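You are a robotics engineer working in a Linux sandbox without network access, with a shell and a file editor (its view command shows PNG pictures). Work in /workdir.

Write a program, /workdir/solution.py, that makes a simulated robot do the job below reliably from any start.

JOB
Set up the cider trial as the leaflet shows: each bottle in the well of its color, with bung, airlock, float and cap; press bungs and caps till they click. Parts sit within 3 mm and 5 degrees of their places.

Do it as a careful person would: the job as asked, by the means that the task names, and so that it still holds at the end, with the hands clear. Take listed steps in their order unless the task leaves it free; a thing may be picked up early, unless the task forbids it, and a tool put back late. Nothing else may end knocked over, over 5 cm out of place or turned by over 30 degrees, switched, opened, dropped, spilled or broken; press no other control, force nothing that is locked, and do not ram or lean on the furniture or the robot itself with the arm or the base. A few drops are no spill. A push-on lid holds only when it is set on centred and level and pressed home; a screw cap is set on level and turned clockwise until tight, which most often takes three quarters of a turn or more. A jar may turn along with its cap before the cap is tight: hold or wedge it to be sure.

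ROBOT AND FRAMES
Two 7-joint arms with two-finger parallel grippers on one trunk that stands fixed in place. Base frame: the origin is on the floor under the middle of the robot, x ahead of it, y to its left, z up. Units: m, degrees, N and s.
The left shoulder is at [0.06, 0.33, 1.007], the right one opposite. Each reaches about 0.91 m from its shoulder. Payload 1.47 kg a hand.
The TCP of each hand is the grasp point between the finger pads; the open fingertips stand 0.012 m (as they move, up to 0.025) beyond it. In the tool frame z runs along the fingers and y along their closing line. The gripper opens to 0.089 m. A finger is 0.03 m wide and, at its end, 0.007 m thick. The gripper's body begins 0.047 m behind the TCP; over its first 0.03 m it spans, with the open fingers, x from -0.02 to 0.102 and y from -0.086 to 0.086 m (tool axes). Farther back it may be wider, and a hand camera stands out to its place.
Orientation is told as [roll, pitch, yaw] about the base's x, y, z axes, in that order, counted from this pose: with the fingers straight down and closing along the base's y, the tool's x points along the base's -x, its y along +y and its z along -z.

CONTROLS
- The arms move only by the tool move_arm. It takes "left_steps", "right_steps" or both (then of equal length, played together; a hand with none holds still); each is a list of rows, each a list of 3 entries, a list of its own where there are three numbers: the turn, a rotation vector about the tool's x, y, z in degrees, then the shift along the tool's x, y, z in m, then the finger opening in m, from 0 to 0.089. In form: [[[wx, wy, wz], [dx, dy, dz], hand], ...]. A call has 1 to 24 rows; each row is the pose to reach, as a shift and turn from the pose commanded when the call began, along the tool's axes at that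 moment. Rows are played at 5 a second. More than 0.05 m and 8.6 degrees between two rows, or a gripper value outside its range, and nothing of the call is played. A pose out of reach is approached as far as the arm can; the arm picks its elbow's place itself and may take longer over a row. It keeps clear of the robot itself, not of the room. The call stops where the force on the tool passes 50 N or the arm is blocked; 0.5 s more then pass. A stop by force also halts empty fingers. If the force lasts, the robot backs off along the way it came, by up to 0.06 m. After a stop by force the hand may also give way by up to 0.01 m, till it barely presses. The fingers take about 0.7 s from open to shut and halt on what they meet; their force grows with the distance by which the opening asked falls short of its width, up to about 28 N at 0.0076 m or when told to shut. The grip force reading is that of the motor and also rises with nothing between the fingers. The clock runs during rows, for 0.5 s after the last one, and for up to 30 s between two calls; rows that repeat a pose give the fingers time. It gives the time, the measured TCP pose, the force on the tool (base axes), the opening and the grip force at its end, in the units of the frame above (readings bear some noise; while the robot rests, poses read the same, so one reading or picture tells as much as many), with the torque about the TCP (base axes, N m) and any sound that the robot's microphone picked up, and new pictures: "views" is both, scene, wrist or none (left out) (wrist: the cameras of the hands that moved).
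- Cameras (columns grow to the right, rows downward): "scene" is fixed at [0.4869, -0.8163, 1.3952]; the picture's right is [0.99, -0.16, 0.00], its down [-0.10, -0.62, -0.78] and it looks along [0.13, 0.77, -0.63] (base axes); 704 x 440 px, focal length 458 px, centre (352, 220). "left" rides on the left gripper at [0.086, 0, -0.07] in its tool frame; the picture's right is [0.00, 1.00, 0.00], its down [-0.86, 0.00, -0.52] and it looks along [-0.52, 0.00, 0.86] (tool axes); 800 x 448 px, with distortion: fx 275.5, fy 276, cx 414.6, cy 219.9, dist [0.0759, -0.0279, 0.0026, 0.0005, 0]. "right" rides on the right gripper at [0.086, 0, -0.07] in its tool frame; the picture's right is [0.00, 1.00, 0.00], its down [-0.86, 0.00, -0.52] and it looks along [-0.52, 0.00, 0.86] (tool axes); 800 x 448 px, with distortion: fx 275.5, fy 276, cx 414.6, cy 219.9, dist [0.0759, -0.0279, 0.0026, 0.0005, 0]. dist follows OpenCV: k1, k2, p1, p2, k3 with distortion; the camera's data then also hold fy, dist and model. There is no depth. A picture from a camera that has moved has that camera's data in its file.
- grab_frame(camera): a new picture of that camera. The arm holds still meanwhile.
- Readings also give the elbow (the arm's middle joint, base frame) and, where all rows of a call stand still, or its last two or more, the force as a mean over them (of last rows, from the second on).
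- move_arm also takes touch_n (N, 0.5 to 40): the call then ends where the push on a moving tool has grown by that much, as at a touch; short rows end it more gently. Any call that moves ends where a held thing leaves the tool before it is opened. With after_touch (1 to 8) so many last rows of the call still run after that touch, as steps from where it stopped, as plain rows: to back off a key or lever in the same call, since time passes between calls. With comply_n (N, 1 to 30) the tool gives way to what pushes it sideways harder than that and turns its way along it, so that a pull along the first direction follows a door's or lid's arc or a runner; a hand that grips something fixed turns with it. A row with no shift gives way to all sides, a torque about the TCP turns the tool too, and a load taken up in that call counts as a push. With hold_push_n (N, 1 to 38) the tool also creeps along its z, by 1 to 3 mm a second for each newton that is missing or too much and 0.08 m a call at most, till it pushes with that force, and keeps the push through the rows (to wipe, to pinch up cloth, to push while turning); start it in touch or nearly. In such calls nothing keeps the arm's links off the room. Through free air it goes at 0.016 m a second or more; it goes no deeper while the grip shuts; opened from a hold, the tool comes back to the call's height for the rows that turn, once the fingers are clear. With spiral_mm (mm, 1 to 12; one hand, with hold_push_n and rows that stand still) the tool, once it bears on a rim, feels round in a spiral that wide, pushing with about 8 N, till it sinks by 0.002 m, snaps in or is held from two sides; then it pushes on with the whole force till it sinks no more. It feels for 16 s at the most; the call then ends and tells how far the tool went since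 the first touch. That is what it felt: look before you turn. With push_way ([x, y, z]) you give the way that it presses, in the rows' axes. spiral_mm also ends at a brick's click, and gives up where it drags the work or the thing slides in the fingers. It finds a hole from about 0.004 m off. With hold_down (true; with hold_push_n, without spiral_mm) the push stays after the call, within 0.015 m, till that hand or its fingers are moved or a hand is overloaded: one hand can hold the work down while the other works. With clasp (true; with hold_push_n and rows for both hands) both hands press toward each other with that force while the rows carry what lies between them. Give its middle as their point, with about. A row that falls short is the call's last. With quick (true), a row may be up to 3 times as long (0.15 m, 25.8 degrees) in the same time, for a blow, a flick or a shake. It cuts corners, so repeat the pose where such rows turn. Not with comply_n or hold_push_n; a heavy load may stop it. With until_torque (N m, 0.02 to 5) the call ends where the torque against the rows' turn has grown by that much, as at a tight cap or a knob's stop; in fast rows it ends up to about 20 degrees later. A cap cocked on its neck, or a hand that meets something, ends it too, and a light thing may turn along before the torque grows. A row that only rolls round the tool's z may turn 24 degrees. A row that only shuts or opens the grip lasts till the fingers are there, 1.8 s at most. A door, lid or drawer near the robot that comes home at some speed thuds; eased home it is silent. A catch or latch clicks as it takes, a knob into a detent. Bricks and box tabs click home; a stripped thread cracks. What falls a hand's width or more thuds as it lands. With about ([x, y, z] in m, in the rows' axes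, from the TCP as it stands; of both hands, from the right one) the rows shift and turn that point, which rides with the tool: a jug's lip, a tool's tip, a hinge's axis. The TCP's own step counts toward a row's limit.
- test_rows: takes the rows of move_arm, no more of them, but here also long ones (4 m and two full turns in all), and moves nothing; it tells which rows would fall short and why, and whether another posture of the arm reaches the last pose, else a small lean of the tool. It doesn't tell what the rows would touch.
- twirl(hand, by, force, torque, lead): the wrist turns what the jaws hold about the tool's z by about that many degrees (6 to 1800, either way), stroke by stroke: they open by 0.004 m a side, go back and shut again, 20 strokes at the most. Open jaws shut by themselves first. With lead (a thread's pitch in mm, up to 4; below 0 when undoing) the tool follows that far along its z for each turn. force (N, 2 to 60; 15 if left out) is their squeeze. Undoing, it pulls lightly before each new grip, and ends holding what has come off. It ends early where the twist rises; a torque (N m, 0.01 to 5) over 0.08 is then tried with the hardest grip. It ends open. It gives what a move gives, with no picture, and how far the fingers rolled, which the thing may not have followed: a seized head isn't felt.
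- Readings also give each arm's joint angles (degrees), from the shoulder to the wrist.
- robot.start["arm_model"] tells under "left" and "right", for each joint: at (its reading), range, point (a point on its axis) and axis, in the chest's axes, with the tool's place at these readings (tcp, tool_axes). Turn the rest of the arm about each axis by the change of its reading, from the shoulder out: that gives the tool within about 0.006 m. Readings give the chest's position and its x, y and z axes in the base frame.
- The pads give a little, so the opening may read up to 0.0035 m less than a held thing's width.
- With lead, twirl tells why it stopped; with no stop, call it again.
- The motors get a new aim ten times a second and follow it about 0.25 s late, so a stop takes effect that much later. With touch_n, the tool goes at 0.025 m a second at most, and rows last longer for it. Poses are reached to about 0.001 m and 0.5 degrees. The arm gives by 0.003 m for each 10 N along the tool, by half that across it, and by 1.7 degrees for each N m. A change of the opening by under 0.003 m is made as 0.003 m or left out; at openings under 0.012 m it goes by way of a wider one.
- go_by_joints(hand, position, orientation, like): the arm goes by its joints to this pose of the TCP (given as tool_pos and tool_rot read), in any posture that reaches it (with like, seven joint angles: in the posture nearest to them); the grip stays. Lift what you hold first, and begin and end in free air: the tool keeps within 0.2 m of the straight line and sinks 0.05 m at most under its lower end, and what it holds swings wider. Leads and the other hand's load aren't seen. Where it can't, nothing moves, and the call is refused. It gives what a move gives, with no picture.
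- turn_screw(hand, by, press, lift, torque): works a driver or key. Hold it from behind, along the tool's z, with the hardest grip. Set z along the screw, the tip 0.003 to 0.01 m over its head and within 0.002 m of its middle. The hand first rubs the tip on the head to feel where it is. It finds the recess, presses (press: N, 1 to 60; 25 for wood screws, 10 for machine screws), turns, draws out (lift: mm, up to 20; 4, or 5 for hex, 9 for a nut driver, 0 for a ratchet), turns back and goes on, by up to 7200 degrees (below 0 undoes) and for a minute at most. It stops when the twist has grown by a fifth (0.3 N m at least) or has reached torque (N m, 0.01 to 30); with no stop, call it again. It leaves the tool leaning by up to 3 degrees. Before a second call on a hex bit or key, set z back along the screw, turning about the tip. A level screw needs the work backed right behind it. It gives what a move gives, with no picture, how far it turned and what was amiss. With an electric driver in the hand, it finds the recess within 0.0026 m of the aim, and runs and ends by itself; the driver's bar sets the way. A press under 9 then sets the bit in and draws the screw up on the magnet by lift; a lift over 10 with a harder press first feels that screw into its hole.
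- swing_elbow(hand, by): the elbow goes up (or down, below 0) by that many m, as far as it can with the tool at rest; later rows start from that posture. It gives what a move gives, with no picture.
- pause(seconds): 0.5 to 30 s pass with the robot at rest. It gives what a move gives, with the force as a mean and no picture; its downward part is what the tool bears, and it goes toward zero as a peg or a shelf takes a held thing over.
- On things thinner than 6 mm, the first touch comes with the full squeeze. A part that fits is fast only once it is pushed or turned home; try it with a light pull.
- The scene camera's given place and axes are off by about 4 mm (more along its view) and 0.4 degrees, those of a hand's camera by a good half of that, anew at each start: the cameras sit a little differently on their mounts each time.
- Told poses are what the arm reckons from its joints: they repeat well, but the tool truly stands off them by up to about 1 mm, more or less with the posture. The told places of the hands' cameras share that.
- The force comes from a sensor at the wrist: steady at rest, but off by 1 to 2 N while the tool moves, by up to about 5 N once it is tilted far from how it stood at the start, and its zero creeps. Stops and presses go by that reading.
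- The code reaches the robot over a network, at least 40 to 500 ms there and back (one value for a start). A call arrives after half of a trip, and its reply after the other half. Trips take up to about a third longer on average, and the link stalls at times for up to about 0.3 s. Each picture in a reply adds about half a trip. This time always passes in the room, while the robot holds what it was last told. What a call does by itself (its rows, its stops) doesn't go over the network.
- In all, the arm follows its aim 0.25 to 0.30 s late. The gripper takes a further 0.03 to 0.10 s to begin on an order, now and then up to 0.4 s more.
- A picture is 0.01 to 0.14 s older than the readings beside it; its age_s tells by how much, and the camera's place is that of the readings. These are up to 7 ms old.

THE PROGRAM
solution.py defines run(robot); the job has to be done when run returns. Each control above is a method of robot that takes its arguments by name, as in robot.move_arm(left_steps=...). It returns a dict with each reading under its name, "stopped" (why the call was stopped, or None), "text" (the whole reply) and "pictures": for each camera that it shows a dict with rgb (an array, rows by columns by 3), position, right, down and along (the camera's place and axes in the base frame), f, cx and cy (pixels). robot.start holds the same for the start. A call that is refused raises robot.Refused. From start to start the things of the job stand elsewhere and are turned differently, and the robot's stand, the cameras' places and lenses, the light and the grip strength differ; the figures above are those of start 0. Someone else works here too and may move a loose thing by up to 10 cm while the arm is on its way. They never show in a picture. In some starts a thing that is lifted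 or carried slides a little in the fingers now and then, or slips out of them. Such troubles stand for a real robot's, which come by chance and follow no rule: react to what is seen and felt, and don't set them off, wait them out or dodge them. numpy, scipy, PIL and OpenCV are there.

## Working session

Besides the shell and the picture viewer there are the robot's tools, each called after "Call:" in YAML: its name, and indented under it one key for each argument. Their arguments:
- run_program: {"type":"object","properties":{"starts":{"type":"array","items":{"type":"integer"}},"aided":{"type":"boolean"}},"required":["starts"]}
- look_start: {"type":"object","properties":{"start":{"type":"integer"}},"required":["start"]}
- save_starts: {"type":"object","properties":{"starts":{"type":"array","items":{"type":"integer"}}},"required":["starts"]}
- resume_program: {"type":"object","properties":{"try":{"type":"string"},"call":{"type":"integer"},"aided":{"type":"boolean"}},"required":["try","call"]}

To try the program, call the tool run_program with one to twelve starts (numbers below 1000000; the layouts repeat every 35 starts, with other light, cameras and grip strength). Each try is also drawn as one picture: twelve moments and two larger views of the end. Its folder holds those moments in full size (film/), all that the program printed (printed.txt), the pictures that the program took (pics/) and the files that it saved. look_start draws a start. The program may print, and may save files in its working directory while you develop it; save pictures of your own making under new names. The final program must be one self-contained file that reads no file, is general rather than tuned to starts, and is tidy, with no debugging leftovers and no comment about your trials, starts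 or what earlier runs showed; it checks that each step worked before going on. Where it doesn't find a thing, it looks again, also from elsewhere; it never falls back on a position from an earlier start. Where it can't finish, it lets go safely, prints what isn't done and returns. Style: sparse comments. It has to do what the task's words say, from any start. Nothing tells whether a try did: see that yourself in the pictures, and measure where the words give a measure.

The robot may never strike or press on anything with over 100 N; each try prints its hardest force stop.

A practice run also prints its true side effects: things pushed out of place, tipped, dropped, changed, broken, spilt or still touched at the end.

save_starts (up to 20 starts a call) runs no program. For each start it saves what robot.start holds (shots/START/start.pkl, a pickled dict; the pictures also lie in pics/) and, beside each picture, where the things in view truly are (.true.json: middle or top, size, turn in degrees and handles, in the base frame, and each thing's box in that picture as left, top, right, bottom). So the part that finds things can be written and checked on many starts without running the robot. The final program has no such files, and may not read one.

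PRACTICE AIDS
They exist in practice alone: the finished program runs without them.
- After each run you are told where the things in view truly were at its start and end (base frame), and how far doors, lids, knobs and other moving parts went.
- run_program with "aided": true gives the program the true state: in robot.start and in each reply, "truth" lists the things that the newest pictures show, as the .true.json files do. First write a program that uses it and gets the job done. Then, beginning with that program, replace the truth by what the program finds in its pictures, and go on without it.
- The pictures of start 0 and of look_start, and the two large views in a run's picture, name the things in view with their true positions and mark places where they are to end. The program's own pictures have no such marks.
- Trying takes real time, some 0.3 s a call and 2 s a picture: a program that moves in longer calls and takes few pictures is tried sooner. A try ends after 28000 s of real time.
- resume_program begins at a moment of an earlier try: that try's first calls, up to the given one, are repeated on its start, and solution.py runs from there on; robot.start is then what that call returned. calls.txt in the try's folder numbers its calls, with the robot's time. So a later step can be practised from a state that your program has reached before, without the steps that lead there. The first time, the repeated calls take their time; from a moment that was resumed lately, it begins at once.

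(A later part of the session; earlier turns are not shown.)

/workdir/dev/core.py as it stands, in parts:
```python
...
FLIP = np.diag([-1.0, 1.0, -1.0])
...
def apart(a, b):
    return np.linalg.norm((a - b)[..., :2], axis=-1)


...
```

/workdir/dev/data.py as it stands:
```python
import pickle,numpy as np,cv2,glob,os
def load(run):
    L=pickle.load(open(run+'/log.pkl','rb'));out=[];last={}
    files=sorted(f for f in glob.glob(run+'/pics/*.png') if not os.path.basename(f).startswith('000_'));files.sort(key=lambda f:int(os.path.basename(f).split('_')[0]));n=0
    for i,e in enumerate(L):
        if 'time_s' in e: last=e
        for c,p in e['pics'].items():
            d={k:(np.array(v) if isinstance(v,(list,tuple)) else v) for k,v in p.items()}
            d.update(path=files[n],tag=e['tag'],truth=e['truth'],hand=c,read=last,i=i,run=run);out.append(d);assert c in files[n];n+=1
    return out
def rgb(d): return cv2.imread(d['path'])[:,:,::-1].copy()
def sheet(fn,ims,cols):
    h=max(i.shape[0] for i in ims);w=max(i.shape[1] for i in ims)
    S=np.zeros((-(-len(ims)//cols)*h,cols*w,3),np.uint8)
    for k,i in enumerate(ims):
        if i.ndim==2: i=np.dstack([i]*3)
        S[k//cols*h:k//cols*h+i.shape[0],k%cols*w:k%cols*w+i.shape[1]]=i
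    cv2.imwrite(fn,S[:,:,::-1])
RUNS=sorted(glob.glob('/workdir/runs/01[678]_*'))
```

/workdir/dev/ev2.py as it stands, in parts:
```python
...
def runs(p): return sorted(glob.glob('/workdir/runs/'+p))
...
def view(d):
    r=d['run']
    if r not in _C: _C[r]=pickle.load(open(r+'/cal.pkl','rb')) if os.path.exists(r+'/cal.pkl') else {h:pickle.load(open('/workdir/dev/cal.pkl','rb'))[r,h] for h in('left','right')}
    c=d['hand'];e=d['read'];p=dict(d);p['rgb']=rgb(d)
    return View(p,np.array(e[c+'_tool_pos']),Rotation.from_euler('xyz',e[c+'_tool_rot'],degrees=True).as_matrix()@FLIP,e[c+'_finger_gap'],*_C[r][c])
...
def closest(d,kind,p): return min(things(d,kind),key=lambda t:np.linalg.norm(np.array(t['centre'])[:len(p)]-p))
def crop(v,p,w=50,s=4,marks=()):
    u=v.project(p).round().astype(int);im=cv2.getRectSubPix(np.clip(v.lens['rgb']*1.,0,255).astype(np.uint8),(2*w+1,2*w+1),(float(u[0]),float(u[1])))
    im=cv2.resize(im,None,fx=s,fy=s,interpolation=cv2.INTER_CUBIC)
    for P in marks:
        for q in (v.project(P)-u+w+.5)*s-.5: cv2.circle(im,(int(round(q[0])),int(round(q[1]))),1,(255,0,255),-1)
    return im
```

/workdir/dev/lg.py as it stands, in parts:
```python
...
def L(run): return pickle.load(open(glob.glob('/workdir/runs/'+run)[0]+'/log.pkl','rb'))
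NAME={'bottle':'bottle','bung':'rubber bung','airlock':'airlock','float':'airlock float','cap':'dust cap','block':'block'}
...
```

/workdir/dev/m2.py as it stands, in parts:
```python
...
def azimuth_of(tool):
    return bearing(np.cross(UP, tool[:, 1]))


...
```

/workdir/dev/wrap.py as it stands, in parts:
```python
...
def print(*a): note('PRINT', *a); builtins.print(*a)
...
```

Call:
run_program:
  starts: [25,26,28,29,30,31,32,33,34,35]
  aided: true

```text
start 25: the program ran to its end; ended at 741 s after 392 calls; force stops 0; side effects: none; picture: runs/025_start25/film.png
truly, at the start (base frame, m): soapstone block middle [0.693, -0.017, 0.757], turned -62.0 degrees; red label bottle middle [0.69, 0.335, 0.815], turned -93.0 degrees; airlock middle [0.595, -0.28, 0.789], turned -90.0 degrees; airlock float middle [0.595, -0.345, 0.769], turned -90.0 degrees; yellow label bottle middle [0.78, 0.33, 0.815], turned -93.0 degrees; airlock middle [0.685, -0.28, 0.789], turned -90.0 degrees; airlock float middle [0.685, -0.345, 0.769], turned -90.0 degrees; green label bottle middle [0.6, 0.34, 0.815], turned -93.0 degrees; airlock middle [0.775, -0.28, 0.789], turned -90.0 degrees; airlock float middle [0.775, -0.345, 0.769], turned -90.0 degrees; rubber bung middle [0.595, 0.245, 0.762], turned -93.0 degrees; dust cap middle [0.595, -0.411, 0.754], turned -90.0 degrees; rubber bung middle [0.684, 0.24, 0.762], turned -93.0 degrees; dust cap middle [0.685, -0.411, 0.754], turned -90.0 degrees; rubber bung middle [0.774, 0.235, 0.762], turned -93.0 degrees; dust cap middle [0.775, -0.411, 0.754], turned -90.0 degrees
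truly, at the end (base frame, m): soapstone block middle [0.693, -0.017, 0.757], turned -62.0 degrees; red label bottle middle [0.653, 0.058, 0.816], turned -118.0 degrees; airlock middle [0.653, 0.058, 0.911], turned -62.0 degrees; airlock float middle [0.654, 0.057, 0.92], turned -58.0 degrees; yellow label bottle middle [0.693, -0.018, 0.816], turned -122.0 degrees; airlock middle [0.693, -0.018, 0.911], turned -69.0 degrees; airlock float middle [0.694, -0.018, 0.92], turned -62.0 degrees; green label bottle middle [0.733, -0.092, 0.816], turned -126.0 degrees; airlock middle [0.733, -0.092, 0.911], turned -74.0 degrees; airlock float middle [0.734, -0.092, 0.92], turned -59.0 degrees; rubber bung middle [0.733, -0.092, 0.882], turned -109.0 degrees; dust cap middle [0.653, 0.058, 0.949], turned -48.0 degrees; rubber bung middle [0.693, -0.018, 0.882], turned -113.0 degrees; dust cap middle [0.693, -0.018, 0.949], turned -57.0 degrees; rubber bung middle [0.653, 0.058, 0.882], turned -110.0 degrees; dust cap middle [0.733, -0.092, 0.949], turned -61.0 degrees
The bung: it cannot be set in as it is held.

start 26: the program ran to its end; ended at 847 s after 418 calls; force stops 0; side effects: none; picture: runs/025_start26/film.png
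truly, at the start (base frame, m): soapstone block middle [0.748, -0.024, 0.757], turned -92.0 degrees; red label bottle middle [0.674, 0.34, 0.815], turned -82.0 degrees; airlock middle [0.595, -0.28, 0.789], turned -90.0 degrees; airlock float middle [0.595, -0.345, 0.769], turned -90.0 degrees; yellow label bottle middle [0.764, 0.352, 0.815], turned -82.0 degrees; airlock middle [0.685, -0.28, 0.789], turned -90.0 degrees; airlock float middle [0.685, -0.345, 0.769], turned -90.0 degrees; green label bottle middle [0.585, 0.328, 0.815], turned -82.0 degrees; airlock middle [0.775, -0.28, 0.789], turned -90.0 degrees; airlock float middle [0.775, -0.345, 0.769], turned -90.0 degrees; rubber bung middle [0.598, 0.234, 0.762], turned -82.0 degrees; dust cap middle [0.595, -0.411, 0.754], turned -90.0 degrees; rubber bung middle [0.687, 0.246, 0.762], turned -82.0 degrees; dust cap middle [0.685, -0.411, 0.754], turned -90.0 degrees; rubber bung middle [0.776, 0.258, 0.762], turned -82.0 degrees; dust cap middle [0.775, -0.411, 0.754], turned -90.0 degrees
truly, at the end (base frame, m): soapstone block middle [0.748, -0.024, 0.757], turned -92.0 degrees; red label bottle middle [0.75, 0.061, 0.816], turned -104.0 degrees; airlock middle [0.749, 0.061, 0.912], turned -66.0 degrees; airlock float middle [0.749, 0.06, 0.92], turned -57.0 degrees; yellow label bottle middle [0.747, -0.024, 0.816], turned -110.0 degrees; airlock middle [0.747, -0.024, 0.912], turned -71.0 degrees; airlock float middle [0.746, -0.024, 0.92], turned -64.0 degrees; green label bottle middle [0.745, -0.108, 0.816], turned -114.0 degrees; airlock middle [0.744, -0.108, 0.912], turned -76.0 degrees; airlock float middle [0.744, -0.107, 0.92], turned -64.0 degrees; rubber bung middle [0.745, -0.108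, 0.882], turned -106.0 degrees; dust cap middle [0.749, 0.061, 0.949], turned -48.0 degrees; rubber bung middle [0.747, -0.024, 0.882], turned -102.0 degrees; dust cap middle [0.746, -0.024, 0.949], turned -58.0 degrees; rubber bung middle [0.75, 0.061, 0.882], turned -96.0 degrees; dust cap middle [0.744, -0.108, 0.949], turned -62.0 degrees
The bottle: it slipped out of the fingers.
The float: it is not where it was.

start 28: the program ran to its end; ended at 750 s after 386 calls; force stops 0; side effects: none; picture: runs/025_start28/film.png
truly, at the start (base frame, m): soapstone block middle [0.684, -0.078, 0.757], turned -107.0 degrees; red label bottle middle [0.68, 0.333, 0.815], turned -85.0 degrees; airlock middle [0.595, -0.28, 0.789], turned -90.0 degrees; airlock float middle [0.595, -0.345, 0.769], turned -90.0 degrees; yellow label bottle middle [0.769, 0.341, 0.815], turned -85.0 degrees; airlock middle [0.685, -0.28, 0.789], turned -90.0 degrees; airlock float middle [0.685, -0.345, 0.769], turned -90.0 degrees; green label bottle middle [0.59, 0.325, 0.815], turned -85.0 degrees; airlock middle [0.775, -0.28, 0.789], turned -90.0 degrees; airlock float middle [0.775, -0.345, 0.769], turned -90.0 degrees; rubber bung middle [0.599, 0.23, 0.762], turned -85.0 degrees; dust cap middle [0.595, -0.411, 0.754], turned -90.0 degrees; rubber bung middle [0.689, 0.238, 0.762], turned -85.0 degrees; dust cap middle [0.685, -0.411, 0.754], turned -90.0 degrees; rubber bung middle [0.778, 0.247, 0.762], turned -85.0 degrees; dust cap middle [0.775, -0.411, 0.754], turned -90.0 degrees
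truly, at the end (base frame, m): soapstone block middle [0.684, -0.078, 0.757], turned -107.0 degrees; red label bottle middle [0.711, 0.003, 0.816], turned -112.0 degrees; airlock middle [0.711, 0.003, 0.911], turned -69.0 degrees; airlock float middle [0.71, 0.003, 0.92], turned -47.0 degrees; yellow label bottle middle [0.684, -0.079, 0.816], turned -119.0 degrees; airlock middle [0.684, -0.079, 0.911], turned -73.0 degrees; airlock float middle [0.685, -0.078, 0.92], turned -51.0 degrees; green label bottle middle [0.659, -0.159, 0.816], turned -123.0 degrees; airlock middle [0.659, -0.159, 0.911], turned -79.0 degrees; airlock float middle [0.66, -0.16, 0.92], turned -74.0 degrees; rubber bung middle [0.659, -0.159, 0.882], turned -114.0 degrees; dust cap middle [0.711, 0.003, 0.949], turned -54.0 degrees; rubber bung middle [0.684, -0.079, 0.882], turned -108.0 degrees; dust cap middle [0.684, -0.079, 0.949], turned -60.0 degrees; rubber bung middle [0.711, 0.003, 0.882], turned -105.0 degrees; dust cap middle [0.659, -0.159, 0.949], turned -67.0 degrees

start 29: the program ran to its end; ended at 797 s after 384 calls; force stops 1, the hardest at 50 N; side effects: none; picture: runs/025_start29/film.png
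truly, at the start (base frame, m): soapstone block middle [0.73, -0.072, 0.757], turned -101.0 degrees; red label bottle middle [0.7, 0.355, 0.815], turned -94.0 degrees; airlock middle [0.597, -0.284, 0.789], turned -97.0 degrees; airlock float middle [0.59, -0.349, 0.769], turned -97.0 degrees; yellow label bottle middle [0.79, 0.349, 0.815], turned -94.0 degrees; airlock middle [0.687, -0.295, 0.789], turned -97.0 degrees; airlock float middle [0.679, -0.359, 0.769], turned -97.0 degrees; green label bottle middle [0.61, 0.362, 0.815], turned -94.0 degrees; airlock middle [0.776, -0.305, 0.789], turned -97.0 degrees; airlock float middle [0.769, -0.37, 0.769], turned -97.0 degrees; rubber bung middle [0.603, 0.267, 0.762], turned -94.0 degrees; dust cap middle [0.582, -0.414, 0.754], turned -97.0 degrees; rubber bung middle [0.693, 0.261, 0.762], turned -94.0 degrees; dust cap middle [0.671, -0.425, 0.754], turned -97.0 degrees; rubber bung middle [0.783, 0.254, 0.762], turned -94.0 degrees; dust cap middle [0.761, -0.436, 0.754], turned -97.0 degrees
truly, at the end (base frame, m): soapstone block middle [0.73, -0.072, 0.757], turned -101.0 degrees; red label bottle middle [0.746, 0.012, 0.816], turned -123.0 degrees; airlock middle [0.745, 0.012, 0.912], turned -76.0 degrees; airlock float middle [0.745, 0.013, 0.92], turned -60.0 degrees; yellow label bottle middle [0.73, -0.071, 0.816], turned -126.0 degrees; airlock middle [0.729, -0.071, 0.911], turned -79.0 degrees; airlock float middle [0.729, -0.071, 0.92], turned -74.0 degrees; green label bottle middle [0.713, -0.156, 0.816], turned -134.0 degrees; airlock middle [0.713, -0.156, 0.911], turned -84.0 degrees; airlock float middle [0.713, -0.155, 0.92], turned -80.0 degrees; rubber bung middle [0.713, -0.156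, 0.882], turned -124.0 degrees; dust cap middle [0.745, 0.013, 0.949], turned -61.0 degrees; rubber bung middle [0.73, -0.071, 0.882], turned -119.0 degrees; dust cap middle [0.729, -0.071, 0.949], turned -67.0 degrees; rubber bung middle [0.746, 0.012, 0.882], turned -113.0 degrees; dust cap middle [0.713, -0.156, 0.949], turned -73.0 degrees

start 30: the program ran to its end; ended at 787 s after 391 calls; force stops 0; side effects: none; picture: runs/025_start30/film.png
truly, at the start (base frame, m): soapstone block middle [0.745, -0.038, 0.757], turned -110.0 degrees; red label bottle middle [0.656, 0.356, 0.815], turned -87.0 degrees; airlock middle [0.595, -0.28, 0.789], turned -90.0 degrees; airlock float middle [0.595, -0.345, 0.769], turned -90.0 degrees; yellow label bottle middle [0.746, 0.361, 0.815], turned -87.0 degrees; airlock middle [0.685, -0.28, 0.789], turned -90.0 degrees; airlock float middle [0.685, -0.345, 0.769], turned -90.0 degrees; green label bottle middle [0.566, 0.352, 0.815], turned -87.0 degrees; airlock middle [0.775, -0.28, 0.789], turned -90.0 degrees; airlock float middle [0.775, -0.345, 0.769], turned -90.0 degrees; rubber bung middle [0.571, 0.257, 0.762], turned -87.0 degrees; dust cap middle [0.595, -0.411, 0.754], turned -90.0 degrees; rubber bung middle [0.661, 0.261, 0.762], turned -87.0 degrees; dust cap middle [0.685, -0.411, 0.754], turned -90.0 degrees; rubber bung middle [0.751, 0.266, 0.762], turned -87.0 degrees; dust cap middle [0.775, -0.411, 0.754], turned -90.0 degrees
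truly, at the end (base frame, m): soapstone block middle [0.745, -0.038, 0.757], turned -110.0 degrees; red label bottle middle [0.774, 0.041, 0.816], turned -112.0 degrees; airlock middle [0.773, 0.041, 0.912], turned -68.0 degrees; airlock float middle [0.773, 0.04, 0.92], turned -61.0 degrees; yellow label bottle middle [0.745, -0.039, 0.816], turned -119.0 degrees; airlock middle [0.744, -0.039, 0.911], turned -72.0 degrees; airlock float middle [0.745, -0.038, 0.92], turned -70.0 degrees; green label bottle middle [0.715, -0.118, 0.816], turned -124.0 degrees; airlock middle [0.715, -0.118, 0.911], turned -76.0 degrees; airlock float middle [0.714, -0.118, 0.92], turned -69.0 degrees; rubber bung middle [0.715, -0.118, 0.882], turned -112.0 degrees; dust cap middle [0.773, 0.041, 0.949], turned -50.0 degrees; rubber bung middle [0.745, -0.039, 0.882], turned -107.0 degrees; dust cap middle [0.744, -0.039, 0.949], turned -60.0 degrees; rubber bung middle [0.774, 0.041, 0.882], turned -102.0 degrees; dust cap middle [0.715, -0.118, 0.949], turned -62.0 degrees
The float: it is not where it was.

start 31: the program ran to its end; ended at 800 s after 354 calls; force stops 0; side effects: none; picture: runs/025_start31/film.png
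truly, at the start (base frame, m): soapstone block middle [0.728, -0.072, 0.757], turned -73.0 degrees; red label bottle middle [0.711, 0.361, 0.815], turned -88.0 degrees; airlock middle [0.595, -0.28, 0.789], turned -90.0 degrees; airlock float middle [0.595, -0.345, 0.769], turned -90.0 degrees; yellow label bottle middle [0.801, 0.363, 0.815], turned -88.0 degrees; airlock middle [0.685, -0.28, 0.789], turned -90.0 degrees; airlock float middle [0.685, -0.345, 0.769], turned -90.0 degrees; green label bottle middle [0.621, 0.359, 0.815], turned -88.0 degrees; airlock middle [0.775, -0.28, 0.789], turned -90.0 degrees; airlock float middle [0.775, -0.345, 0.769], turned -90.0 degrees; rubber bung middle [0.623, 0.264, 0.762], turned -88.0 degrees; dust cap middle [0.595, -0.411, 0.754], turned -90.0 degrees; rubber bung middle [0.713, 0.266, 0.762], turned -88.0 degrees; dust cap middle [0.685, -0.411, 0.754], turned -90.0 degrees; rubber bung middle [0.803, 0.268, 0.762], turned -88.0 degrees; dust cap middle [0.775, -0.411, 0.754], turned -90.0 degrees
truly, at the end (base frame, m): soapstone block middle [0.728, -0.072, 0.757], turned -73.0 degrees; red label bottle middle [0.703, 0.009, 0.816], turned -118.0 degrees; airlock middle [0.702, 0.009, 0.911], turned -68.0 degrees; airlock float middle [0.701, 0.009, 0.92], turned -60.0 degrees; yellow label bottle middle [0.727, -0.07, 0.817], turned -120.0 degrees; airlock middle [0.726, -0.067, 0.912], turned -74.0 degrees; airlock float middle [0.724, -0.068, 0.921], turned -72.0 degrees; green label bottle middle [0.728, -0.134, 0.821], turned -127.0 degrees; airlock middle [0.775, -0.28, 0.789], turned -90.0 degrees; airlock float middle [0.775, -0.345, 0.769], turned -90.0 degrees; rubber bung middle [0.842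, -0.265, 0.755], turned 38.0 degrees; dust cap middle [0.702, 0.009, 0.949], turned -54.0 degrees; rubber bung middle [0.726, -0.069, 0.883], turned -111.0 degrees; dust cap middle [0.725, -0.066, 0.95], turned -61.0 degrees; rubber bung middle [0.703, 0.009, 0.882], turned -109.0 degrees; dust cap middle [0.775, -0.411, 0.754], turned -90.0 degrees
The bung: no hand can get at it.
The bung: no hand can get at it.
The bung: no hand can get at it.
The bung: no hand can get at it.
Not done in well 1: bung, airlock, float, cap.

start 32: the program ran to its end; ended at 746 s after 401 calls; force stops 1, the hardest at 50 N; side effects: none; picture: runs/025_start32/film.png
truly, at the start (base frame, m): soapstone block middle [0.714, -0.046, 0.757], turned -78.0 degrees; red label bottle middle [0.705, 0.353, 0.815], turned -102.0 degrees; airlock middle [0.588, -0.281, 0.789], turned -92.0 degrees; airlock float middle [0.585, -0.346, 0.769], turned -92.0 degrees; yellow label bottle middle [0.793, 0.334, 0.815], turned -102.0 degrees; airlock middle [0.678, -0.285, 0.789], turned -92.0 degrees; airlock float middle [0.675, -0.35, 0.769], turned -92.0 degrees; green label bottle middle [0.617, 0.372, 0.815], turned -102.0 degrees; airlock middle [0.768, -0.289, 0.789], turned -92.0 degrees; airlock float middle [0.765, -0.354, 0.769], turned -92.0 degrees; rubber bung middle [0.597, 0.279, 0.762], turned -102.0 degrees; dust cap middle [0.583, -0.412, 0.754], turned -92.0 degrees; rubber bung middle [0.685, 0.26, 0.762], turned -102.0 degrees; dust cap middle [0.673, -0.416, 0.754], turned -92.0 degrees; rubber bung middle [0.773, 0.241, 0.762], turned -102.0 degrees; dust cap middle [0.763, -0.419, 0.754], turned -92.0 degrees
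truly, at the end (base frame, m): soapstone block middle [0.714, -0.046, 0.757], turned -78.0 degrees; red label bottle middle [0.697, 0.037, 0.816], turned -131.0 degrees; airlock middle [0.697, 0.037, 0.911], turned -73.0 degrees; airlock float middle [0.697, 0.038, 0.92], turned -62.0 degrees; yellow label bottle middle [0.714, -0.046, 0.816], turned -132.0 degrees; airlock middle [0.714, -0.046, 0.911], turned -73.0 degrees; airlock float middle [0.713, -0.047, 0.92], turned -93.0 degrees; green label bottle middle [0.732, -0.13, 0.816], turned -141.0 degrees; airlock middle [0.732, -0.13, 0.911], turned -79.0 degrees; airlock float middle [0.731, -0.13, 0.92], turned -74.0 degrees; rubber bung middle [0.732, -0.13, 0.882], turned -132.0 degrees; dust cap middle [0.697, 0.037, 0.949], turned -53.0 degrees; rubber bung middle [0.714, -0.046, 0.882], turned -127.0 degrees; dust cap middle [0.714, -0.046, 0.949], turned -61.0 degrees; rubber bung middle [0.697, 0.037, 0.882], turned -120.0 degrees; dust cap middle [0.732, -0.13, 0.949], turned -60.0 degrees
The float: it slipped out of the fingers.

start 33: the program ran to its end; ended at 743 s after 405 calls; force stops 1, the hardest at 50 N; side effects: none; picture: runs/025_start33/film.png
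truly, at the start (base frame, m): soapstone block middle [0.672, -0.066, 0.757], turned -70.0 degrees; red label bottle middle [0.672, 0.336, 0.815], turned -69.0 degrees; airlock middle [0.59, -0.292, 0.789], turned -90.0 degrees; airlock float middle [0.59, -0.357, 0.769], turned -90.0 degrees; yellow label bottle middle [0.756, 0.368, 0.815], turned -69.0 degrees; airlock middle [0.68, -0.292, 0.789], turned -90.0 degrees; airlock float middle [0.68, -0.357, 0.769], turned -90.0 degrees; green label bottle middle [0.588, 0.303, 0.815], turned -69.0 degrees; airlock middle [0.77, -0.291, 0.789], turned -90.0 degrees; airlock float middle [0.77, -0.356, 0.769], turned -90.0 degrees; rubber bung middle [0.621, 0.215, 0.762], turned -69.0 degrees; dust cap middle [0.59, -0.423, 0.754], turned -90.0 degrees; rubber bung middle [0.706, 0.247, 0.762], turned -69.0 degrees; dust cap middle [0.68, -0.423, 0.754], turned -90.0 degrees; rubber bung middle [0.79, 0.279, 0.762], turned -69.0 degrees; dust cap middle [0.77, -0.422, 0.754], turned -90.0 degrees
truly, at the end (base frame, m): soapstone block middle [0.672, -0.066, 0.757], turned -70.0 degrees; red label bottle middle [0.643, 0.015, 0.816], turned -99.0 degrees; airlock middle [0.643, 0.015, 0.912], turned -64.0 degrees; airlock float middle [0.643, 0.014, 0.92], turned -57.0 degrees; yellow label bottle middle [0.671, -0.065, 0.816], turned -105.0 degrees; airlock middle [0.671, -0.065, 0.911], turned -71.0 degrees; airlock float middle [0.671, -0.065, 0.92], turned -63.0 degrees; green label bottle middle [0.7, -0.146, 0.816], turned -103.0 degrees; airlock middle [0.7, -0.146, 0.911], turned -77.0 degrees; airlock float middle [0.7, -0.147, 0.92], turned -71.0 degrees; rubber bung middle [0.7, -0.146, 0.882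], turned -102.0 degrees; dust cap middle [0.642, 0.015, 0.949], turned -49.0 degrees; rubber bung middle [0.671, -0.065, 0.882], turned -95.0 degrees; dust cap middle [0.671, -0.065, 0.949], turned -57.0 degrees; rubber bung middle [0.643, 0.015, 0.882], turned -95.0 degrees; dust cap middle [0.7, -0.146, 0.949], turned -64.0 degrees
The bung: it cannot be set in as it is held.

start 34: the program ran to its end; ended at 725 s after 393 calls; force stops 0; side effects: none; picture: runs/025_start34/film.png
truly, at the start (base frame, m): soapstone block middle [0.798, -0.015, 0.757], turned -83.0 degrees; red label bottle middle [0.673, 0.352, 0.815], turned -84.0 degrees; airlock middle [0.595, -0.28, 0.789], turned -90.0 degrees; airlock float middle [0.595, -0.345, 0.769], turned -90.0 degrees; yellow label bottle middle [0.762, 0.361, 0.815], turned -84.0 degrees; airlock middle [0.685, -0.28, 0.789], turned -90.0 degrees; airlock float middle [0.685, -0.345, 0.769], turned -90.0 degrees; green label bottle middle [0.583, 0.343, 0.815], turned -84.0 degrees; airlock middle [0.775, -0.28, 0.789], turned -90.0 degrees; airlock float middle [0.775, -0.345, 0.769], turned -90.0 degrees; rubber bung middle [0.593, 0.248, 0.762], turned -84.0 degrees; dust cap middle [0.595, -0.411, 0.754], turned -90.0 degrees; rubber bung middle [0.683, 0.257, 0.762], turned -84.0 degrees; dust cap middle [0.685, -0.411, 0.754], turned -90.0 degrees; rubber bung middle [0.772, 0.266, 0.762], turned -84.0 degrees; dust cap middle [0.775, -0.411, 0.754], turned -90.0 degrees
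truly, at the end (base frame, m): soapstone block middle [0.798, -0.015, 0.757], turned -83.0 degrees; red label bottle middle [0.787, 0.069, 0.816], turned -106.0 degrees; airlock middle [0.786, 0.07, 0.911], turned -62.0 degrees; airlock float middle [0.785, 0.07, 0.92], turned -60.0 degrees; yellow label bottle middle [0.798, -0.015, 0.816], turned -112.0 degrees; airlock middle [0.798, -0.015, 0.911], turned -71.0 degrees; airlock float middle [0.797, -0.016, 0.92], turned -66.0 degrees; green label bottle middle [0.808, -0.099, 0.816], turned -116.0 degrees; airlock middle [0.808, -0.099, 0.911], turned -76.0 degrees; airlock float middle [0.808, -0.1, 0.92], turned -75.0 degrees; rubber bung middle [0.808, -0.099, 0.882], turned -117.0 degrees; dust cap middle [0.786, 0.07, 0.949], turned -52.0 degrees; rubber bung middle [0.798, -0.015, 0.882], turned -102.0 degrees; dust cap middle [0.798, -0.015, 0.949], turned -59.0 degrees; rubber bung middle [0.787, 0.069, 0.882], turned -98.0 degrees; dust cap middle [0.808, -0.099, 0.949], turned -66.0 degrees

start 35: the program ran to its end; ended at 900 s after 428 calls; force stops 0; side effects: none; picture: runs/025_start35/film.png
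truly, at the start (base frame, m): soapstone block middle [0.797, -0.039, 0.757], turned -70.0 degrees; red label bottle middle [0.707, 0.353, 0.815], turned -102.0 degrees; airlock middle [0.587, -0.303, 0.789], turned -91.0 degrees; airlock float middle [0.586, -0.368, 0.769], turned -91.0 degrees; yellow label bottle middle [0.796, 0.334, 0.815], turned -102.0 degrees; airlock middle [0.677, -0.305, 0.789], turned -91.0 degrees; airlock float middle [0.676, -0.37, 0.769], turned -91.0 degrees; green label bottle middle [0.619, 0.371, 0.815], turned -102.0 degrees; airlock middle [0.767, -0.307, 0.789], turned -91.0 degrees; airlock float middle [0.766, -0.371, 0.769], turned -91.0 degrees; rubber bung middle [0.6, 0.278, 0.762], turned -102.0 degrees; dust cap middle [0.585, -0.434, 0.754], turned -91.0 degrees; rubber bung middle [0.688, 0.26, 0.762], turned -102.0 degrees; dust cap middle [0.675, -0.436, 0.754], turned -91.0 degrees; rubber bung middle [0.776, 0.241, 0.762], turned -102.0 degrees; dust cap middle [0.765, -0.437, 0.754], turned -91.0 degrees
truly, at the end (base frame, m): soapstone block middle [0.797, -0.039, 0.757], turned -70.0 degrees; red label bottle middle [0.768, 0.041, 0.816], turned -126.0 degrees; airlock middle [0.768, 0.041, 0.911], turned -67.0 degrees; airlock float middle [0.768, 0.041, 0.92], turned -58.0 degrees; yellow label bottle middle [0.797, -0.038, 0.816], turned -129.0 degrees; airlock middle [0.796, -0.038, 0.912], turned -73.0 degrees; airlock float middle [0.795, -0.038, 0.92], turned -67.0 degrees; green label bottle middle [0.826, -0.118, 0.816], turned -150.0 degrees; airlock middle [0.826, -0.118, 0.911], turned -78.0 degrees; airlock float middle [0.827, -0.119, 0.92], turned -72.0 degrees; rubber bung middle [0.826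, -0.118, 0.882], turned -135.0 degrees; dust cap middle [0.768, 0.041, 0.949], turned -51.0 degrees; rubber bung middle [0.797, -0.038, 0.882], turned -131.0 degrees; dust cap middle [0.796, -0.038, 0.949], turned -58.0 degrees; rubber bung middle [0.768, 0.041, 0.882], turned -117.0 degrees; dust cap middle [0.826, -0.118, 0.949], turned -67.0 degrees
The bung: it cannot be set in as it is held.
```

```bash
cd /workdir; awk '$1<330' runs/025_start31/out.txt | grep -v "=measure (\|=identify" | sed 's/  */ /g' | cut -c1-125 | head -70; grep -B3 "cannot be set" runs/025_start{25,33,35}/out.txt | sed 's/  */ /g' | cut -c1-140
```

```text
 0.0 >survey #0 
 3.6 unfold left [ 24. 4. 13. 108. -1. 68. -143.] [ 3. -24. -14. 126. 0. 48. -11.]
 7.1 unfold right [ 75. -42. -42. 122. -26. 92. -139.] [ 4. -25. -14. 126. -1. 48. -10.]
 36.5 >mount #16 bottle[0.6192 0.362 0.8861] site[ 0.751 -0.153]
 36.5 >plan #16 bottle[0.6192 0.362 0.8861] site[ 0.751 -0.153]
 36.5 =plan (left G(3,40,w34) None)
 36.5 >pick #16 left bottle[0.6192 0.362 0.8861] G(3,40,w34)
 53.9 =pick True
 53.9 >insert #23 left bottle[0.6211 0.3591 0.8845] site[ 0.751 -0.153]
 70.5 =find_held (bottle[ 0.7066 -0.121 0.9291] 0.953)
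 81.8 release at [ 0.749 -0.15 0.8931] F [-1.7 1.2 3.7] part z 0.8855
 86.5 >seated #33 bottle[ 0.7522 -0.1526 0.8832] site[ 0.752 -0.153]
 91.1 =seated True
 91.1 >mount #37 bottle[0.8006 0.365 0.886 ] site[ 0.728 -0.071]
 91.1 >plan #37 bottle[0.8006 0.365 0.886 ] site[ 0.728 -0.071]
 91.1 =plan (left G(3,30,w34) None)
 91.1 >pick #37 left bottle[0.8006 0.365 0.886 ] G(3,30,w34)
 107.5 =pick True
 107.5 >insert #45 left bottle[0.8008 0.3642 0.8827] site[ 0.728 -0.071]
 120.9 =find_held (bottle[ 0.6815 -0.0426 0.9285] 0.960)
 130.7 release at [ 0.7268 -0.0712 0.8914] F [0. 0.6 2.8] part z 0.8846
 135.6 >seated #53 bottle[ 0.7282 -0.071 0.8842] site[ 0.728 -0.071]
 139.9 =seated True
 139.9 >mount #57 bottle[0.7096 0.3621 0.8836] site[0.704 0.01 ]
 139.9 >plan #57 bottle[0.7096 0.3621 0.8836] site[0.704 0.01 ]
 139.9 =plan (left G(3,30,w34) None)
 139.9 >pick #57 left bottle[0.7096 0.3621 0.8836] G(3,30,w34)
 155.4 =pick True
 155.4 >insert #65 left bottle[0.7109 0.3618 0.8831] site[0.704 0.01 ]
 166.1 =find_held (bottle[0.6558 0.0351 0.9297] 0.940)
 175.8 release at [0.7013 0.0103 0.8906] F [-1.1 0.3 4.4] part z 0.8847
 180.6 >seated #72 bottle[0.704 0.0104 0.8836] site[0.704 0.01 ]
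 184.8 =seated True
 184.8 >mount #76 bung[0.622 0.2647 0.7759] site[ 0.752 -0.153]
 184.8 >plan #76 bung[0.622 0.2647 0.7759] site[ 0.752 -0.153]
 184.8 =plan (left G(-7,40,w36) None)
 184.8 >pick #76 left bung[0.622 0.2647 0.7759] G(-7,40,w36)
 197.8 =pick True
 197.8 >insert #83 left bung[0.6237 0.2641 0.7773] site[ 0.752 -0.153]
 210.6 =find_held (bung[ 0.7097 -0.122 0.9297] 0.771)
 222.4 stopped stopped in row 15 (left hand): the force on the tool changed by as much as was asked; the 
 227.0 =find_held (bung[ 0.7079 -0.1213 0.936 ] 0.811)
 234.9 stopped stopped in row 13 (left hand): the force on the tool changed by as much as was asked; the 
 241.0 =find_held (bung[ 0.708 -0.1211 0.937 ] 0.593)
 253.1 release at [ 0.7491 -0.1473 0.9031] F [ 0.6 0.2 -0.6] part z 0.8918
 256.8 >seated #106 bung[ 0.7526 -0.1524 0.8957] site[ 0.752 -0.153]
 261.5 =seated False cpu 7s
 261.5 >search #110 bung[ 0.7526 -0.1524 0.8957]
 288.2 >examine #116 bung[ 0.8454 -0.2776 0.7574][ 0.24 -0.88 0.4 ]
 302.1 =examine (bung[ 0.8445 -0.277 0.7606][ 0.24 -0.88 0.4 ] 0.944) cpu 6s
 302.1 >plan #122 bung[ 0.8445 -0.277 0.7606][ 0.24 -0.88 0.4 ] site[ 0.752 -0.153]
 302.1 PRINT The bung: no hand can get at it.
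 302.1 >recover #122 bung[ 0.8445 -0.277 0.7606][ 0.24 -0.88 0.4 ]
 310.4 >search #123 bung[ 0.8445 -0.277 0.7606][ 0.24 -0.88 0.4 ]
 316.4 >examine #127 bung[ 0.8449 -0.2774 0.7612][ 0.29 -0.9 0.32]
 327.9 =examine (bung[ 0.8446 -0.2769 0.761 ][ 0.24 -0.88 0.4 ] 0.906) cpu 6s
 327.9 >plan #133 bung[ 0.8446 -0.2769 0.761 ][ 0.24 -0.88 0.4 ] site[ 0.752 -0.153]
 327.9 PRINT The bung: no hand can get at it.
 327.9 >recover #133 bung[ 0.8446 -0.2769 0.761 ][ 0.24 -0.88 0.4 ]
runs/025_start25/out.txt- 166.5 >insert #79 left bung[0.5952 0.2452 0.777 ] site[ 0.734 -0.092]
runs/025_start25/out.txt- 176.2 =find_held (bung[ 0.6861 -0.0609 0.9372][-0.26 0.16 0.95] 0.917)
runs/025_start25/out.txt- 176.2 =measure (bottle[ 0.7349 -0.0925 0.8846] 1.000)
runs/025_start25/out.txt: 176.2 PRINT The bung: it cannot be set in as it is held.
--
runs/025_start33/out.txt- 174.1 >insert #86 left bung[0.6213 0.2147 0.7755] site[ 0.7 -0.146]
runs/025_start33/out.txt- 184.5 =find_held (bung[ 0.6537 -0.1125 0.9333][-0.13 0.1 0.99] 0.985)
runs/025_start33/out.txt- 184.5 =measure (bottle[ 0.7002 -0.146 0.884 ] 1.000)
runs/025_start33/out.txt: 184.5 PRINT The bung: it cannot be set in as it is held.
--
runs/025_start35/out.txt- 309.3 >insert #134 left bung[0.6888 0.2595 0.7776] site[ 0.797 -0.04 ]
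runs/025_start35/out.txt- 318.3 =find_held (bung[ 0.7462 -0.0132 0.9304][-0.06 0.03 1. ] 1.000)
runs/025_start35/out.txt- 318.3 =measure (bottle[ 0.7973 -0.0386 0.8847] 1.000)
runs/025_start35/out.txt: 318.3 PRINT The bung: it cannot be set in as it is held.
```

```bash
cd /workdir/dev; awk '$1>197 && $1<262' ../runs/025_start31/out.txt | sed 's/  */ /g' | cut -c1-125; cat > t35.py <<'E'
from lg import *
G=L(sys.argv[1])
for i in range(int(sys.argv[2]),int(sys.argv[3])):
    e=G[i]
    if 'time_s' not in e: continue
    h=sys.argv[4];p=np.array(e[h+'_tool_pos']);R=Rotation.from_euler('xyz',e[h+'_tool_rot'],degrees=True).as_matrix()@FLIP;s=''
    for k in sys.argv[5:]:
        T=[t for t in e['truth'] or [] if t['name'].endswith(NAME[k])]
        if T: t=min(T,key=lambda t:np.linalg.norm(p-t['centre']));s+=' %s t%d'%(t['centre'],t['tilt'])
    sh=np.array([.06,.33 if h=='left' else -.33,1.007]);x,y,z=(p-sh)@R-[0,0,.247]
    print(i,e['time_s'],p,'az%.0f t%.0f'%(azimuth_of(R),np.degrees(np.arctan2(R[2,0],-R[2,2]))),'sl%.0f'%(1000*(.6488-np.hypot(z,np.hypot(x,y)-.076))),'F',np.round(e[h+'_contact_force']),'g',e[h+'_finger_gap'],s,'STOP'*bool(e['stopped']),'short'*any('reach' in k for k in e))
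E
python t35.py 025_start31 81 107 left bung bottle
```

```text
 197.8 =pick True
 197.8 >insert #83 left bung[0.6237 0.2641 0.7773] site[ 0.752 -0.153]
 210.6 =find_held (bung[ 0.7097 -0.122 0.9297] 0.771)
 210.6 =measure (bottle[ 0.753 -0.1528 0.8837] 1.000)
 222.4 stopped stopped in row 15 (left hand): the force on the tool changed by as much as was asked; the 
 227.0 =find_held (bung[ 0.7079 -0.1213 0.936 ] 0.811)
 227.0 =measure (bottle[ 0.7526 -0.1524 0.8837] 1.000)
 234.9 stopped stopped in row 13 (left hand): the force on the tool changed by as much as was asked; the 
 241.0 =find_held (bung[ 0.708 -0.1211 0.937 ] 0.593)
 241.0 =measure (bottle[ 0.7502 -0.1511 0.8836] 0.360)
 253.1 release at [ 0.7491 -0.1473 0.9031] F [ 0.6 0.2 -0.6] part z 0.8918
 256.8 >seated #106 bung[ 0.7526 -0.1524 0.8957] site[ 0.752 -0.153]
 261.5 =measure (bung[ 0.7557 -0.1456 0.893 ] 0.138)
 261.5 =identify (bung[ 0.7568 -0.1459 0.8769] 0.000) cpu 7s
 261.5 =seated False cpu 7s
 261.5 >search #110 bung[ 0.7526 -0.1524 0.8957]
82 197.8 [0.6197 0.2646 0.7959] az-7 t40 sl295 F [-0.  1.  2.] g 0.0293  [0.624, 0.264, 0.762] t0 [0.703, 0.009, 0.816] t0  
83 203.6 [0.6629 0.0728 0.8804] az-21 t40 sl210 F [ 1.  0. -1.] g 0.0293  [0.666, 0.071, 0.847] t0 [0.703, 0.009, 0.816] t0  
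84 209.2 [ 0.7059 -0.1195  0.949 ] az-35 t40 sl73 F [ 0.  0. -1.] g 0.0293  [0.709, -0.122, 0.915] t1 [0.728, -0.073, 0.816] t0  
85 210.6 [ 0.706  -0.1192  0.9489] az-35 t40 sl73 F [ 0.  0. -1.] g 0.0293  [0.709, -0.122, 0.915] t1 [0.728, -0.073, 0.816] t0  
87 215.7 [ 0.7492 -0.1494  0.9358] az-35 t40 sl22 F [ 1.  0. -1.] g 0.0357  [0.752, -0.152, 0.902] t1 [0.752, -0.153, 0.816] t0  
88 217.2 [ 0.7498 -0.1507  0.9355] az-35 t40 sl21 F [ 0.  0. -1.] g 0.0357  [0.753, -0.153, 0.902] t1 [0.752, -0.153, 0.816] t0  
89 218.6 [ 0.7494 -0.15    0.9363] az-35 t40 sl22 F [ 1.  0. -1.] g 0.0357  [0.752, -0.152, 0.903] t1 [0.752, -0.153, 0.816] t0  
90 222.4 [ 0.7484 -0.1501  0.9251] az-35 t41 sl26 F [ 1. -0.  0.] g 0.0357  [0.752, -0.153, 0.891] t1 [0.752, -0.153, 0.816] t0 STOP 
91 224.3 [ 0.7499 -0.1496  0.9452] az-35 t40 sl20 F [ 1.  0. -1.] g 0.0357  [0.753, -0.152, 0.912] t0 [0.752, -0.153, 0.816] t0  
92 227.0 [ 0.7043 -0.1188  0.951 ] az-35 t40 sl74 F [ 1.  0. -0.] g 0.0357  [0.707, -0.121, 0.917] t1 [0.728, -0.073, 0.816] t0  
94 231.6 [ 0.749  -0.1503  0.9319] az-35 t40 sl22 F [ 1.  1. -1.] g 0.0357  [0.752, -0.153, 0.898] t0 [0.752, -0.153, 0.816] t0  
95 234.9 [ 0.7481 -0.1501  0.9218] az-35 t40 sl25 F [ 1.  0. -4.] g 0.0357  [0.751, -0.153, 0.888] t2 [0.751, -0.153, 0.817] t0 STOP 
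96 236.8 [ 0.7494 -0.1496  0.9443] az-35 t40 sl21 F [ 0.  0. -5.] g 0.0357  [0.752, -0.152, 0.911] t2 [0.752, -0.152, 0.839] t0  
97 238.3 [ 0.7483 -0.1501  0.9415] az-35 t40 sl22 F [ 1.  0. -5.] g 0.0357  [0.751, -0.153, 0.908] t2 [0.751, -0.153, 0.836] t1  
98 241.0 [ 0.7036 -0.1178  0.9483] az-35 t40 sl75 F [ 0.  1. -1.] g 0.0357  [0.708, -0.121, 0.915] t9 [0.728, -0.135, 0.822] t36  
100 246.3 [ 0.7506 -0.1491  0.9268] az-35 t40 sl22 F [ 1.  0. -1.] g 0.0357  [0.755, -0.152, 0.893] t9 [0.728, -0.135, 0.822] t36  
101 247.7 [ 0.7504 -0.1503  0.9279] az-35 t40 sl21 F [ 1.  0. -1.] g 0.0357  [0.754, -0.153, 0.894] t9 [0.728, -0.135, 0.822] t36  
102 249.2 [ 0.7497 -0.1487  0.929 ] az-35 t40 sl24 F [ 1.  0. -1.] g 0.0357  [0.754, -0.152, 0.895] t9 [0.728, -0.135, 0.822] t36  
103 253.1 [ 0.7491 -0.1473  0.9031] az-35 t40 sl27 F [ 1.  0. -1.] g 0.0357  [0.753, -0.15, 0.87] t9 [0.728, -0.135, 0.822] t36  
104 254.8 [ 0.7491 -0.1473  0.9031] az-35 t40 sl27 F [ 0.  0. -1.] g 0.0578  [0.843, -0.265, 0.755] t65 [0.728, -0.135, 0.822] t36  
105 256.8 [ 0.7491 -0.1475  0.936 ] az-35 t40 sl24 F [ 1.  1. -1.] g 0.0578  [0.842, -0.265, 0.755] t65 [0.728, -0.135, 0.822] t36  
106 259.0 [ 0.7061 -0.1499  0.942 ] az-36 t30 sl23 F [ 0.  0. -0.] g 0.0885  [0.842, -0.265, 0.755] t65 [0.728, -0.135, 0.822] t36  
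```

```bash
cd /workdir/dev; cat > t36.py <<'E'
from ev2 import *
import sys
O=[]
for a in sys.argv[2:]:
    run,t=a.split('@');r=runs(run)[0];d=min(load(r),key=lambda d:abs(d['read']['time_s']-float(t)));v=view(d)
    T=closest(d,sys.argv[1],v.tcp);print(a,d['read']['time_s'],T['centre'],T['tilt'],v.gap);O.append(crop(v,np.array(T['centre']),110,1.7))
sheet('/workdir/pics/a.png',O,4)
E
python t36.py bung 025_start31@210.6 025_start31@227 025_start31@241 025_start25@176.2 025_start33@184.5 025_start35@318.3 025_start28@180
```

```text
025_start31@210.6 210.6 [0.709, -0.122, 0.915] 1 0.0293
025_start31@227 227.0 [0.707, -0.121, 0.917] 1 0.0357
025_start31@241 241.0 [0.708, -0.121, 0.914] 9 0.0357
025_start25@176.2 176.2 [0.686, -0.062, 0.918] 1 0.0355
025_start33@184.5 184.5 [0.654, -0.113, 0.918] 0 0.0364
025_start35@318.3 318.3 [0.746, -0.014, 0.918] 0 0.03
025_start28@180 179.5 [0.599, 0.23, 0.762] 0 0.0579
```

View /workdir/pics/a.png

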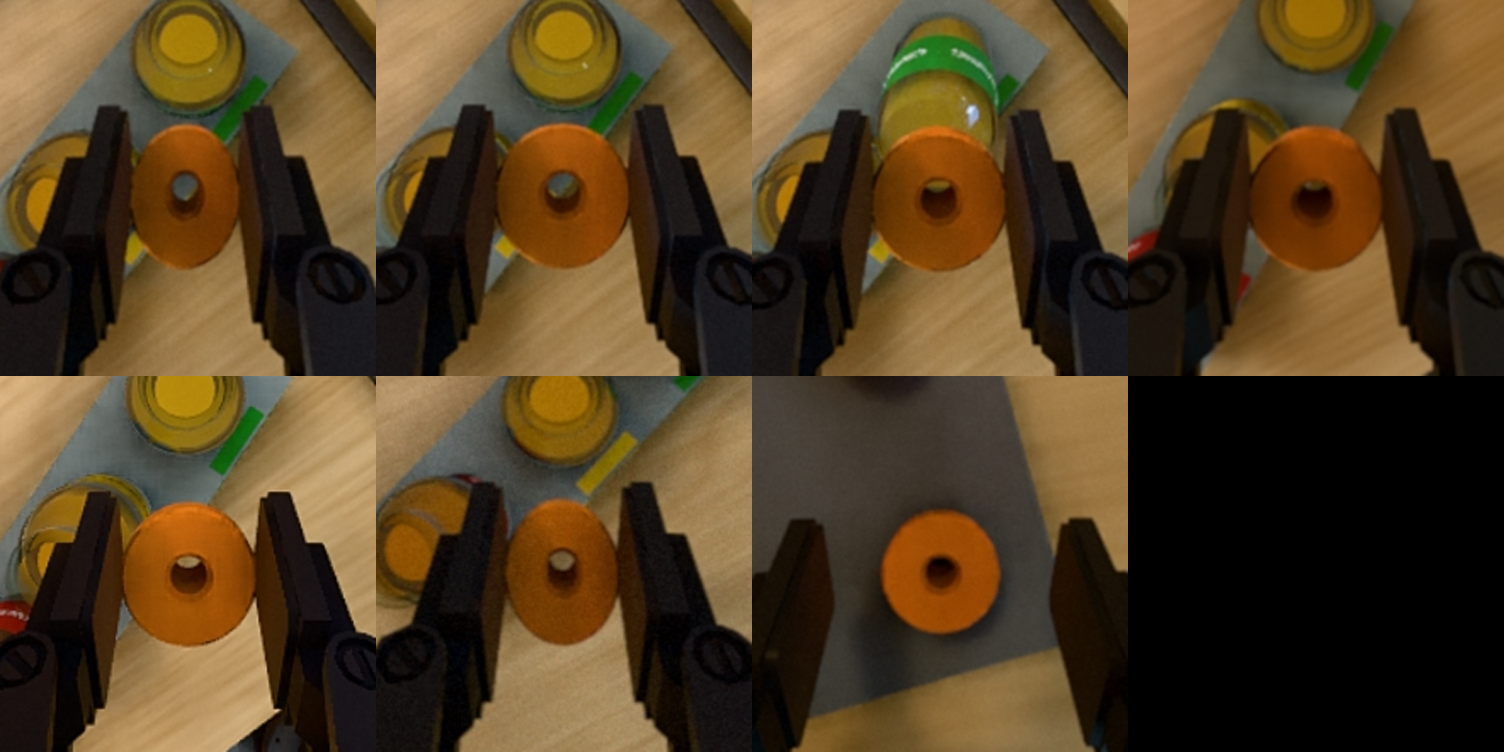

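```bash
cd /workdir/dev; cat > t37.py <<'E'
from lg import *
import re,collections
SEAT={'bottle':.816,'bung':.882,'airlock':.9115,'float':.92,'cap':.949}
S=collections.defaultdict(list)
for r in sorted(glob.glob('/workdir/runs/025*')):
    G=pickle.load(open(r+'/log.pkl','rb'))
    for i,e in enumerate(G):
        if e['tag'].startswith('insert') and 'time_s' in e and i+2<len(G) and G[i+2]['tag'].startswith('insert') and i+3<len(G) and G[i+3]['tag'].startswith('seated'):
            k=e['tag'].split()[1];h=min(('left','right'),key=lambda h:e[h+'_finger_gap']);p=np.array(e[h+'_tool_pos'])
            T=[t for t in e['truth'] if t['name'].endswith(NAME[k])];t=min(T,key=lambda t:np.linalg.norm(p-t['centre']))
            a=G[i-1]
            if apart(np.array(t['centre']),p)<.02: S[k].append((1000*(a[h+'_tool_pos'][2]-.005-p[2]),1000*(t['centre'][2]-SEAT[k]),bool(e['stopped']),t['tilt']))
for k,v in S.items():
    v=np.array(v);print(k,len(v),'depth',np.sort(v[:,0]).round().astype(int),'\n   above seat',np.sort(v[:,1]).round().astype(int),'stops %d'%v[:,2].sum(),'max tilt',v[:,3].max())
E
python t37.py; grep -B4 -A3 "passed its" ../runs/025_start{29,32,33}/out.txt | sed 's/.*out.txt//; s/  */ /g' | cut -c1-110
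```

```text
bottle 30 depth [22 24 25 25 25 25 25 25 25 25 25 25 25 25 26 26 26 26 26 26 26 26 26 26 26 26 26 26 27 27] 
   above seat [0 0 0 0 1 1 1 1 1 1 1 1 1 1 1 1 1 1 1 1 1 1 1 1 1 1 1 1 1 1] stops 0 max tilt 0.0
bung 25 depth [ 7  7  8  8  9  9  9 10 10 10 11 11 11 12 12 12 12 12 12 13 13 13 13 14 21] 
   above seat [-12   5   6   6   6   6   6   6   6   6   6   6   6   6   6   6   7   9  10  10  10  10  10  10  10] stops 4 max tilt 9.0
airlock 4 depth [23 23 23 23] 
   above seat [1 1 1 2] stops 1 max tilt 0.0
float 5 depth [18 19 19 20 20] 
   above seat [31 31 33 34 34] stops 0 max tilt 1.0
cap 5 depth [7 7 7 7 8] 
   above seat [1 1 1 1 3] stops 0 max tilt 0.0
- 347.4 =measure (bung[0.7459 0.0117 0.9053] 0.960)
- 347.4 =seated True
- 347.4 >press #162 bung[0.7459 0.0117 0.9053] site[0.746 0.011]
- 367.2 heard snap
: 367.2 stopped stopped in row 3 (left hand): the force on the tool passed its limit at 50 N (the readings
- 369.0 =press True
- 369.0 >mount #176 airlock[ 0.5961 -0.284 0.8301] site[0.746 0.011]
- 369.0 >plan #176 airlock[ 0.5961 -0.284 0.8301] site[0.746 0.011]
--
- 258.4 =measure (bung[ 0.7141 -0.0465 0.9069] 0.932)
- 258.4 =seated True
- 258.4 >press #128 bung[ 0.7141 -0.0465 0.9069] site[ 0.714 -0.046]
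- 276.9 heard snap
: 276.9 stopped stopped in row 3 (left hand): the force on the tool passed its limit at 50 N (the readings
- 278.6 =press True
- 278.6 >mount #143 bung[0.7716 0.2415 0.7774] site[0.696 0.037]
- 278.6 >plan #143 bung[0.7716 0.2415 0.7774] site[0.696 0.037]
--
- 296.3 =measure (bung[ 0.6711 -0.0656 0.906 ] 0.938)
- 296.3 =seated True
- 296.3 >press #150 bung[ 0.6711 -0.0656 0.906 ] site[ 0.671 -0.066]
- 313.0 heard snap
: 313.0 stopped stopped in row 3 (left hand): the force on the tool passed its limit at 50 N (the readings
- 314.6 =press True
- 314.6 >mount #164 bung[0.7898 0.2797 0.7757] site[0.643 0.015]
- 314.6 >plan #164 bung[0.7898 0.2797 0.7757] site[0.643 0.015]
```

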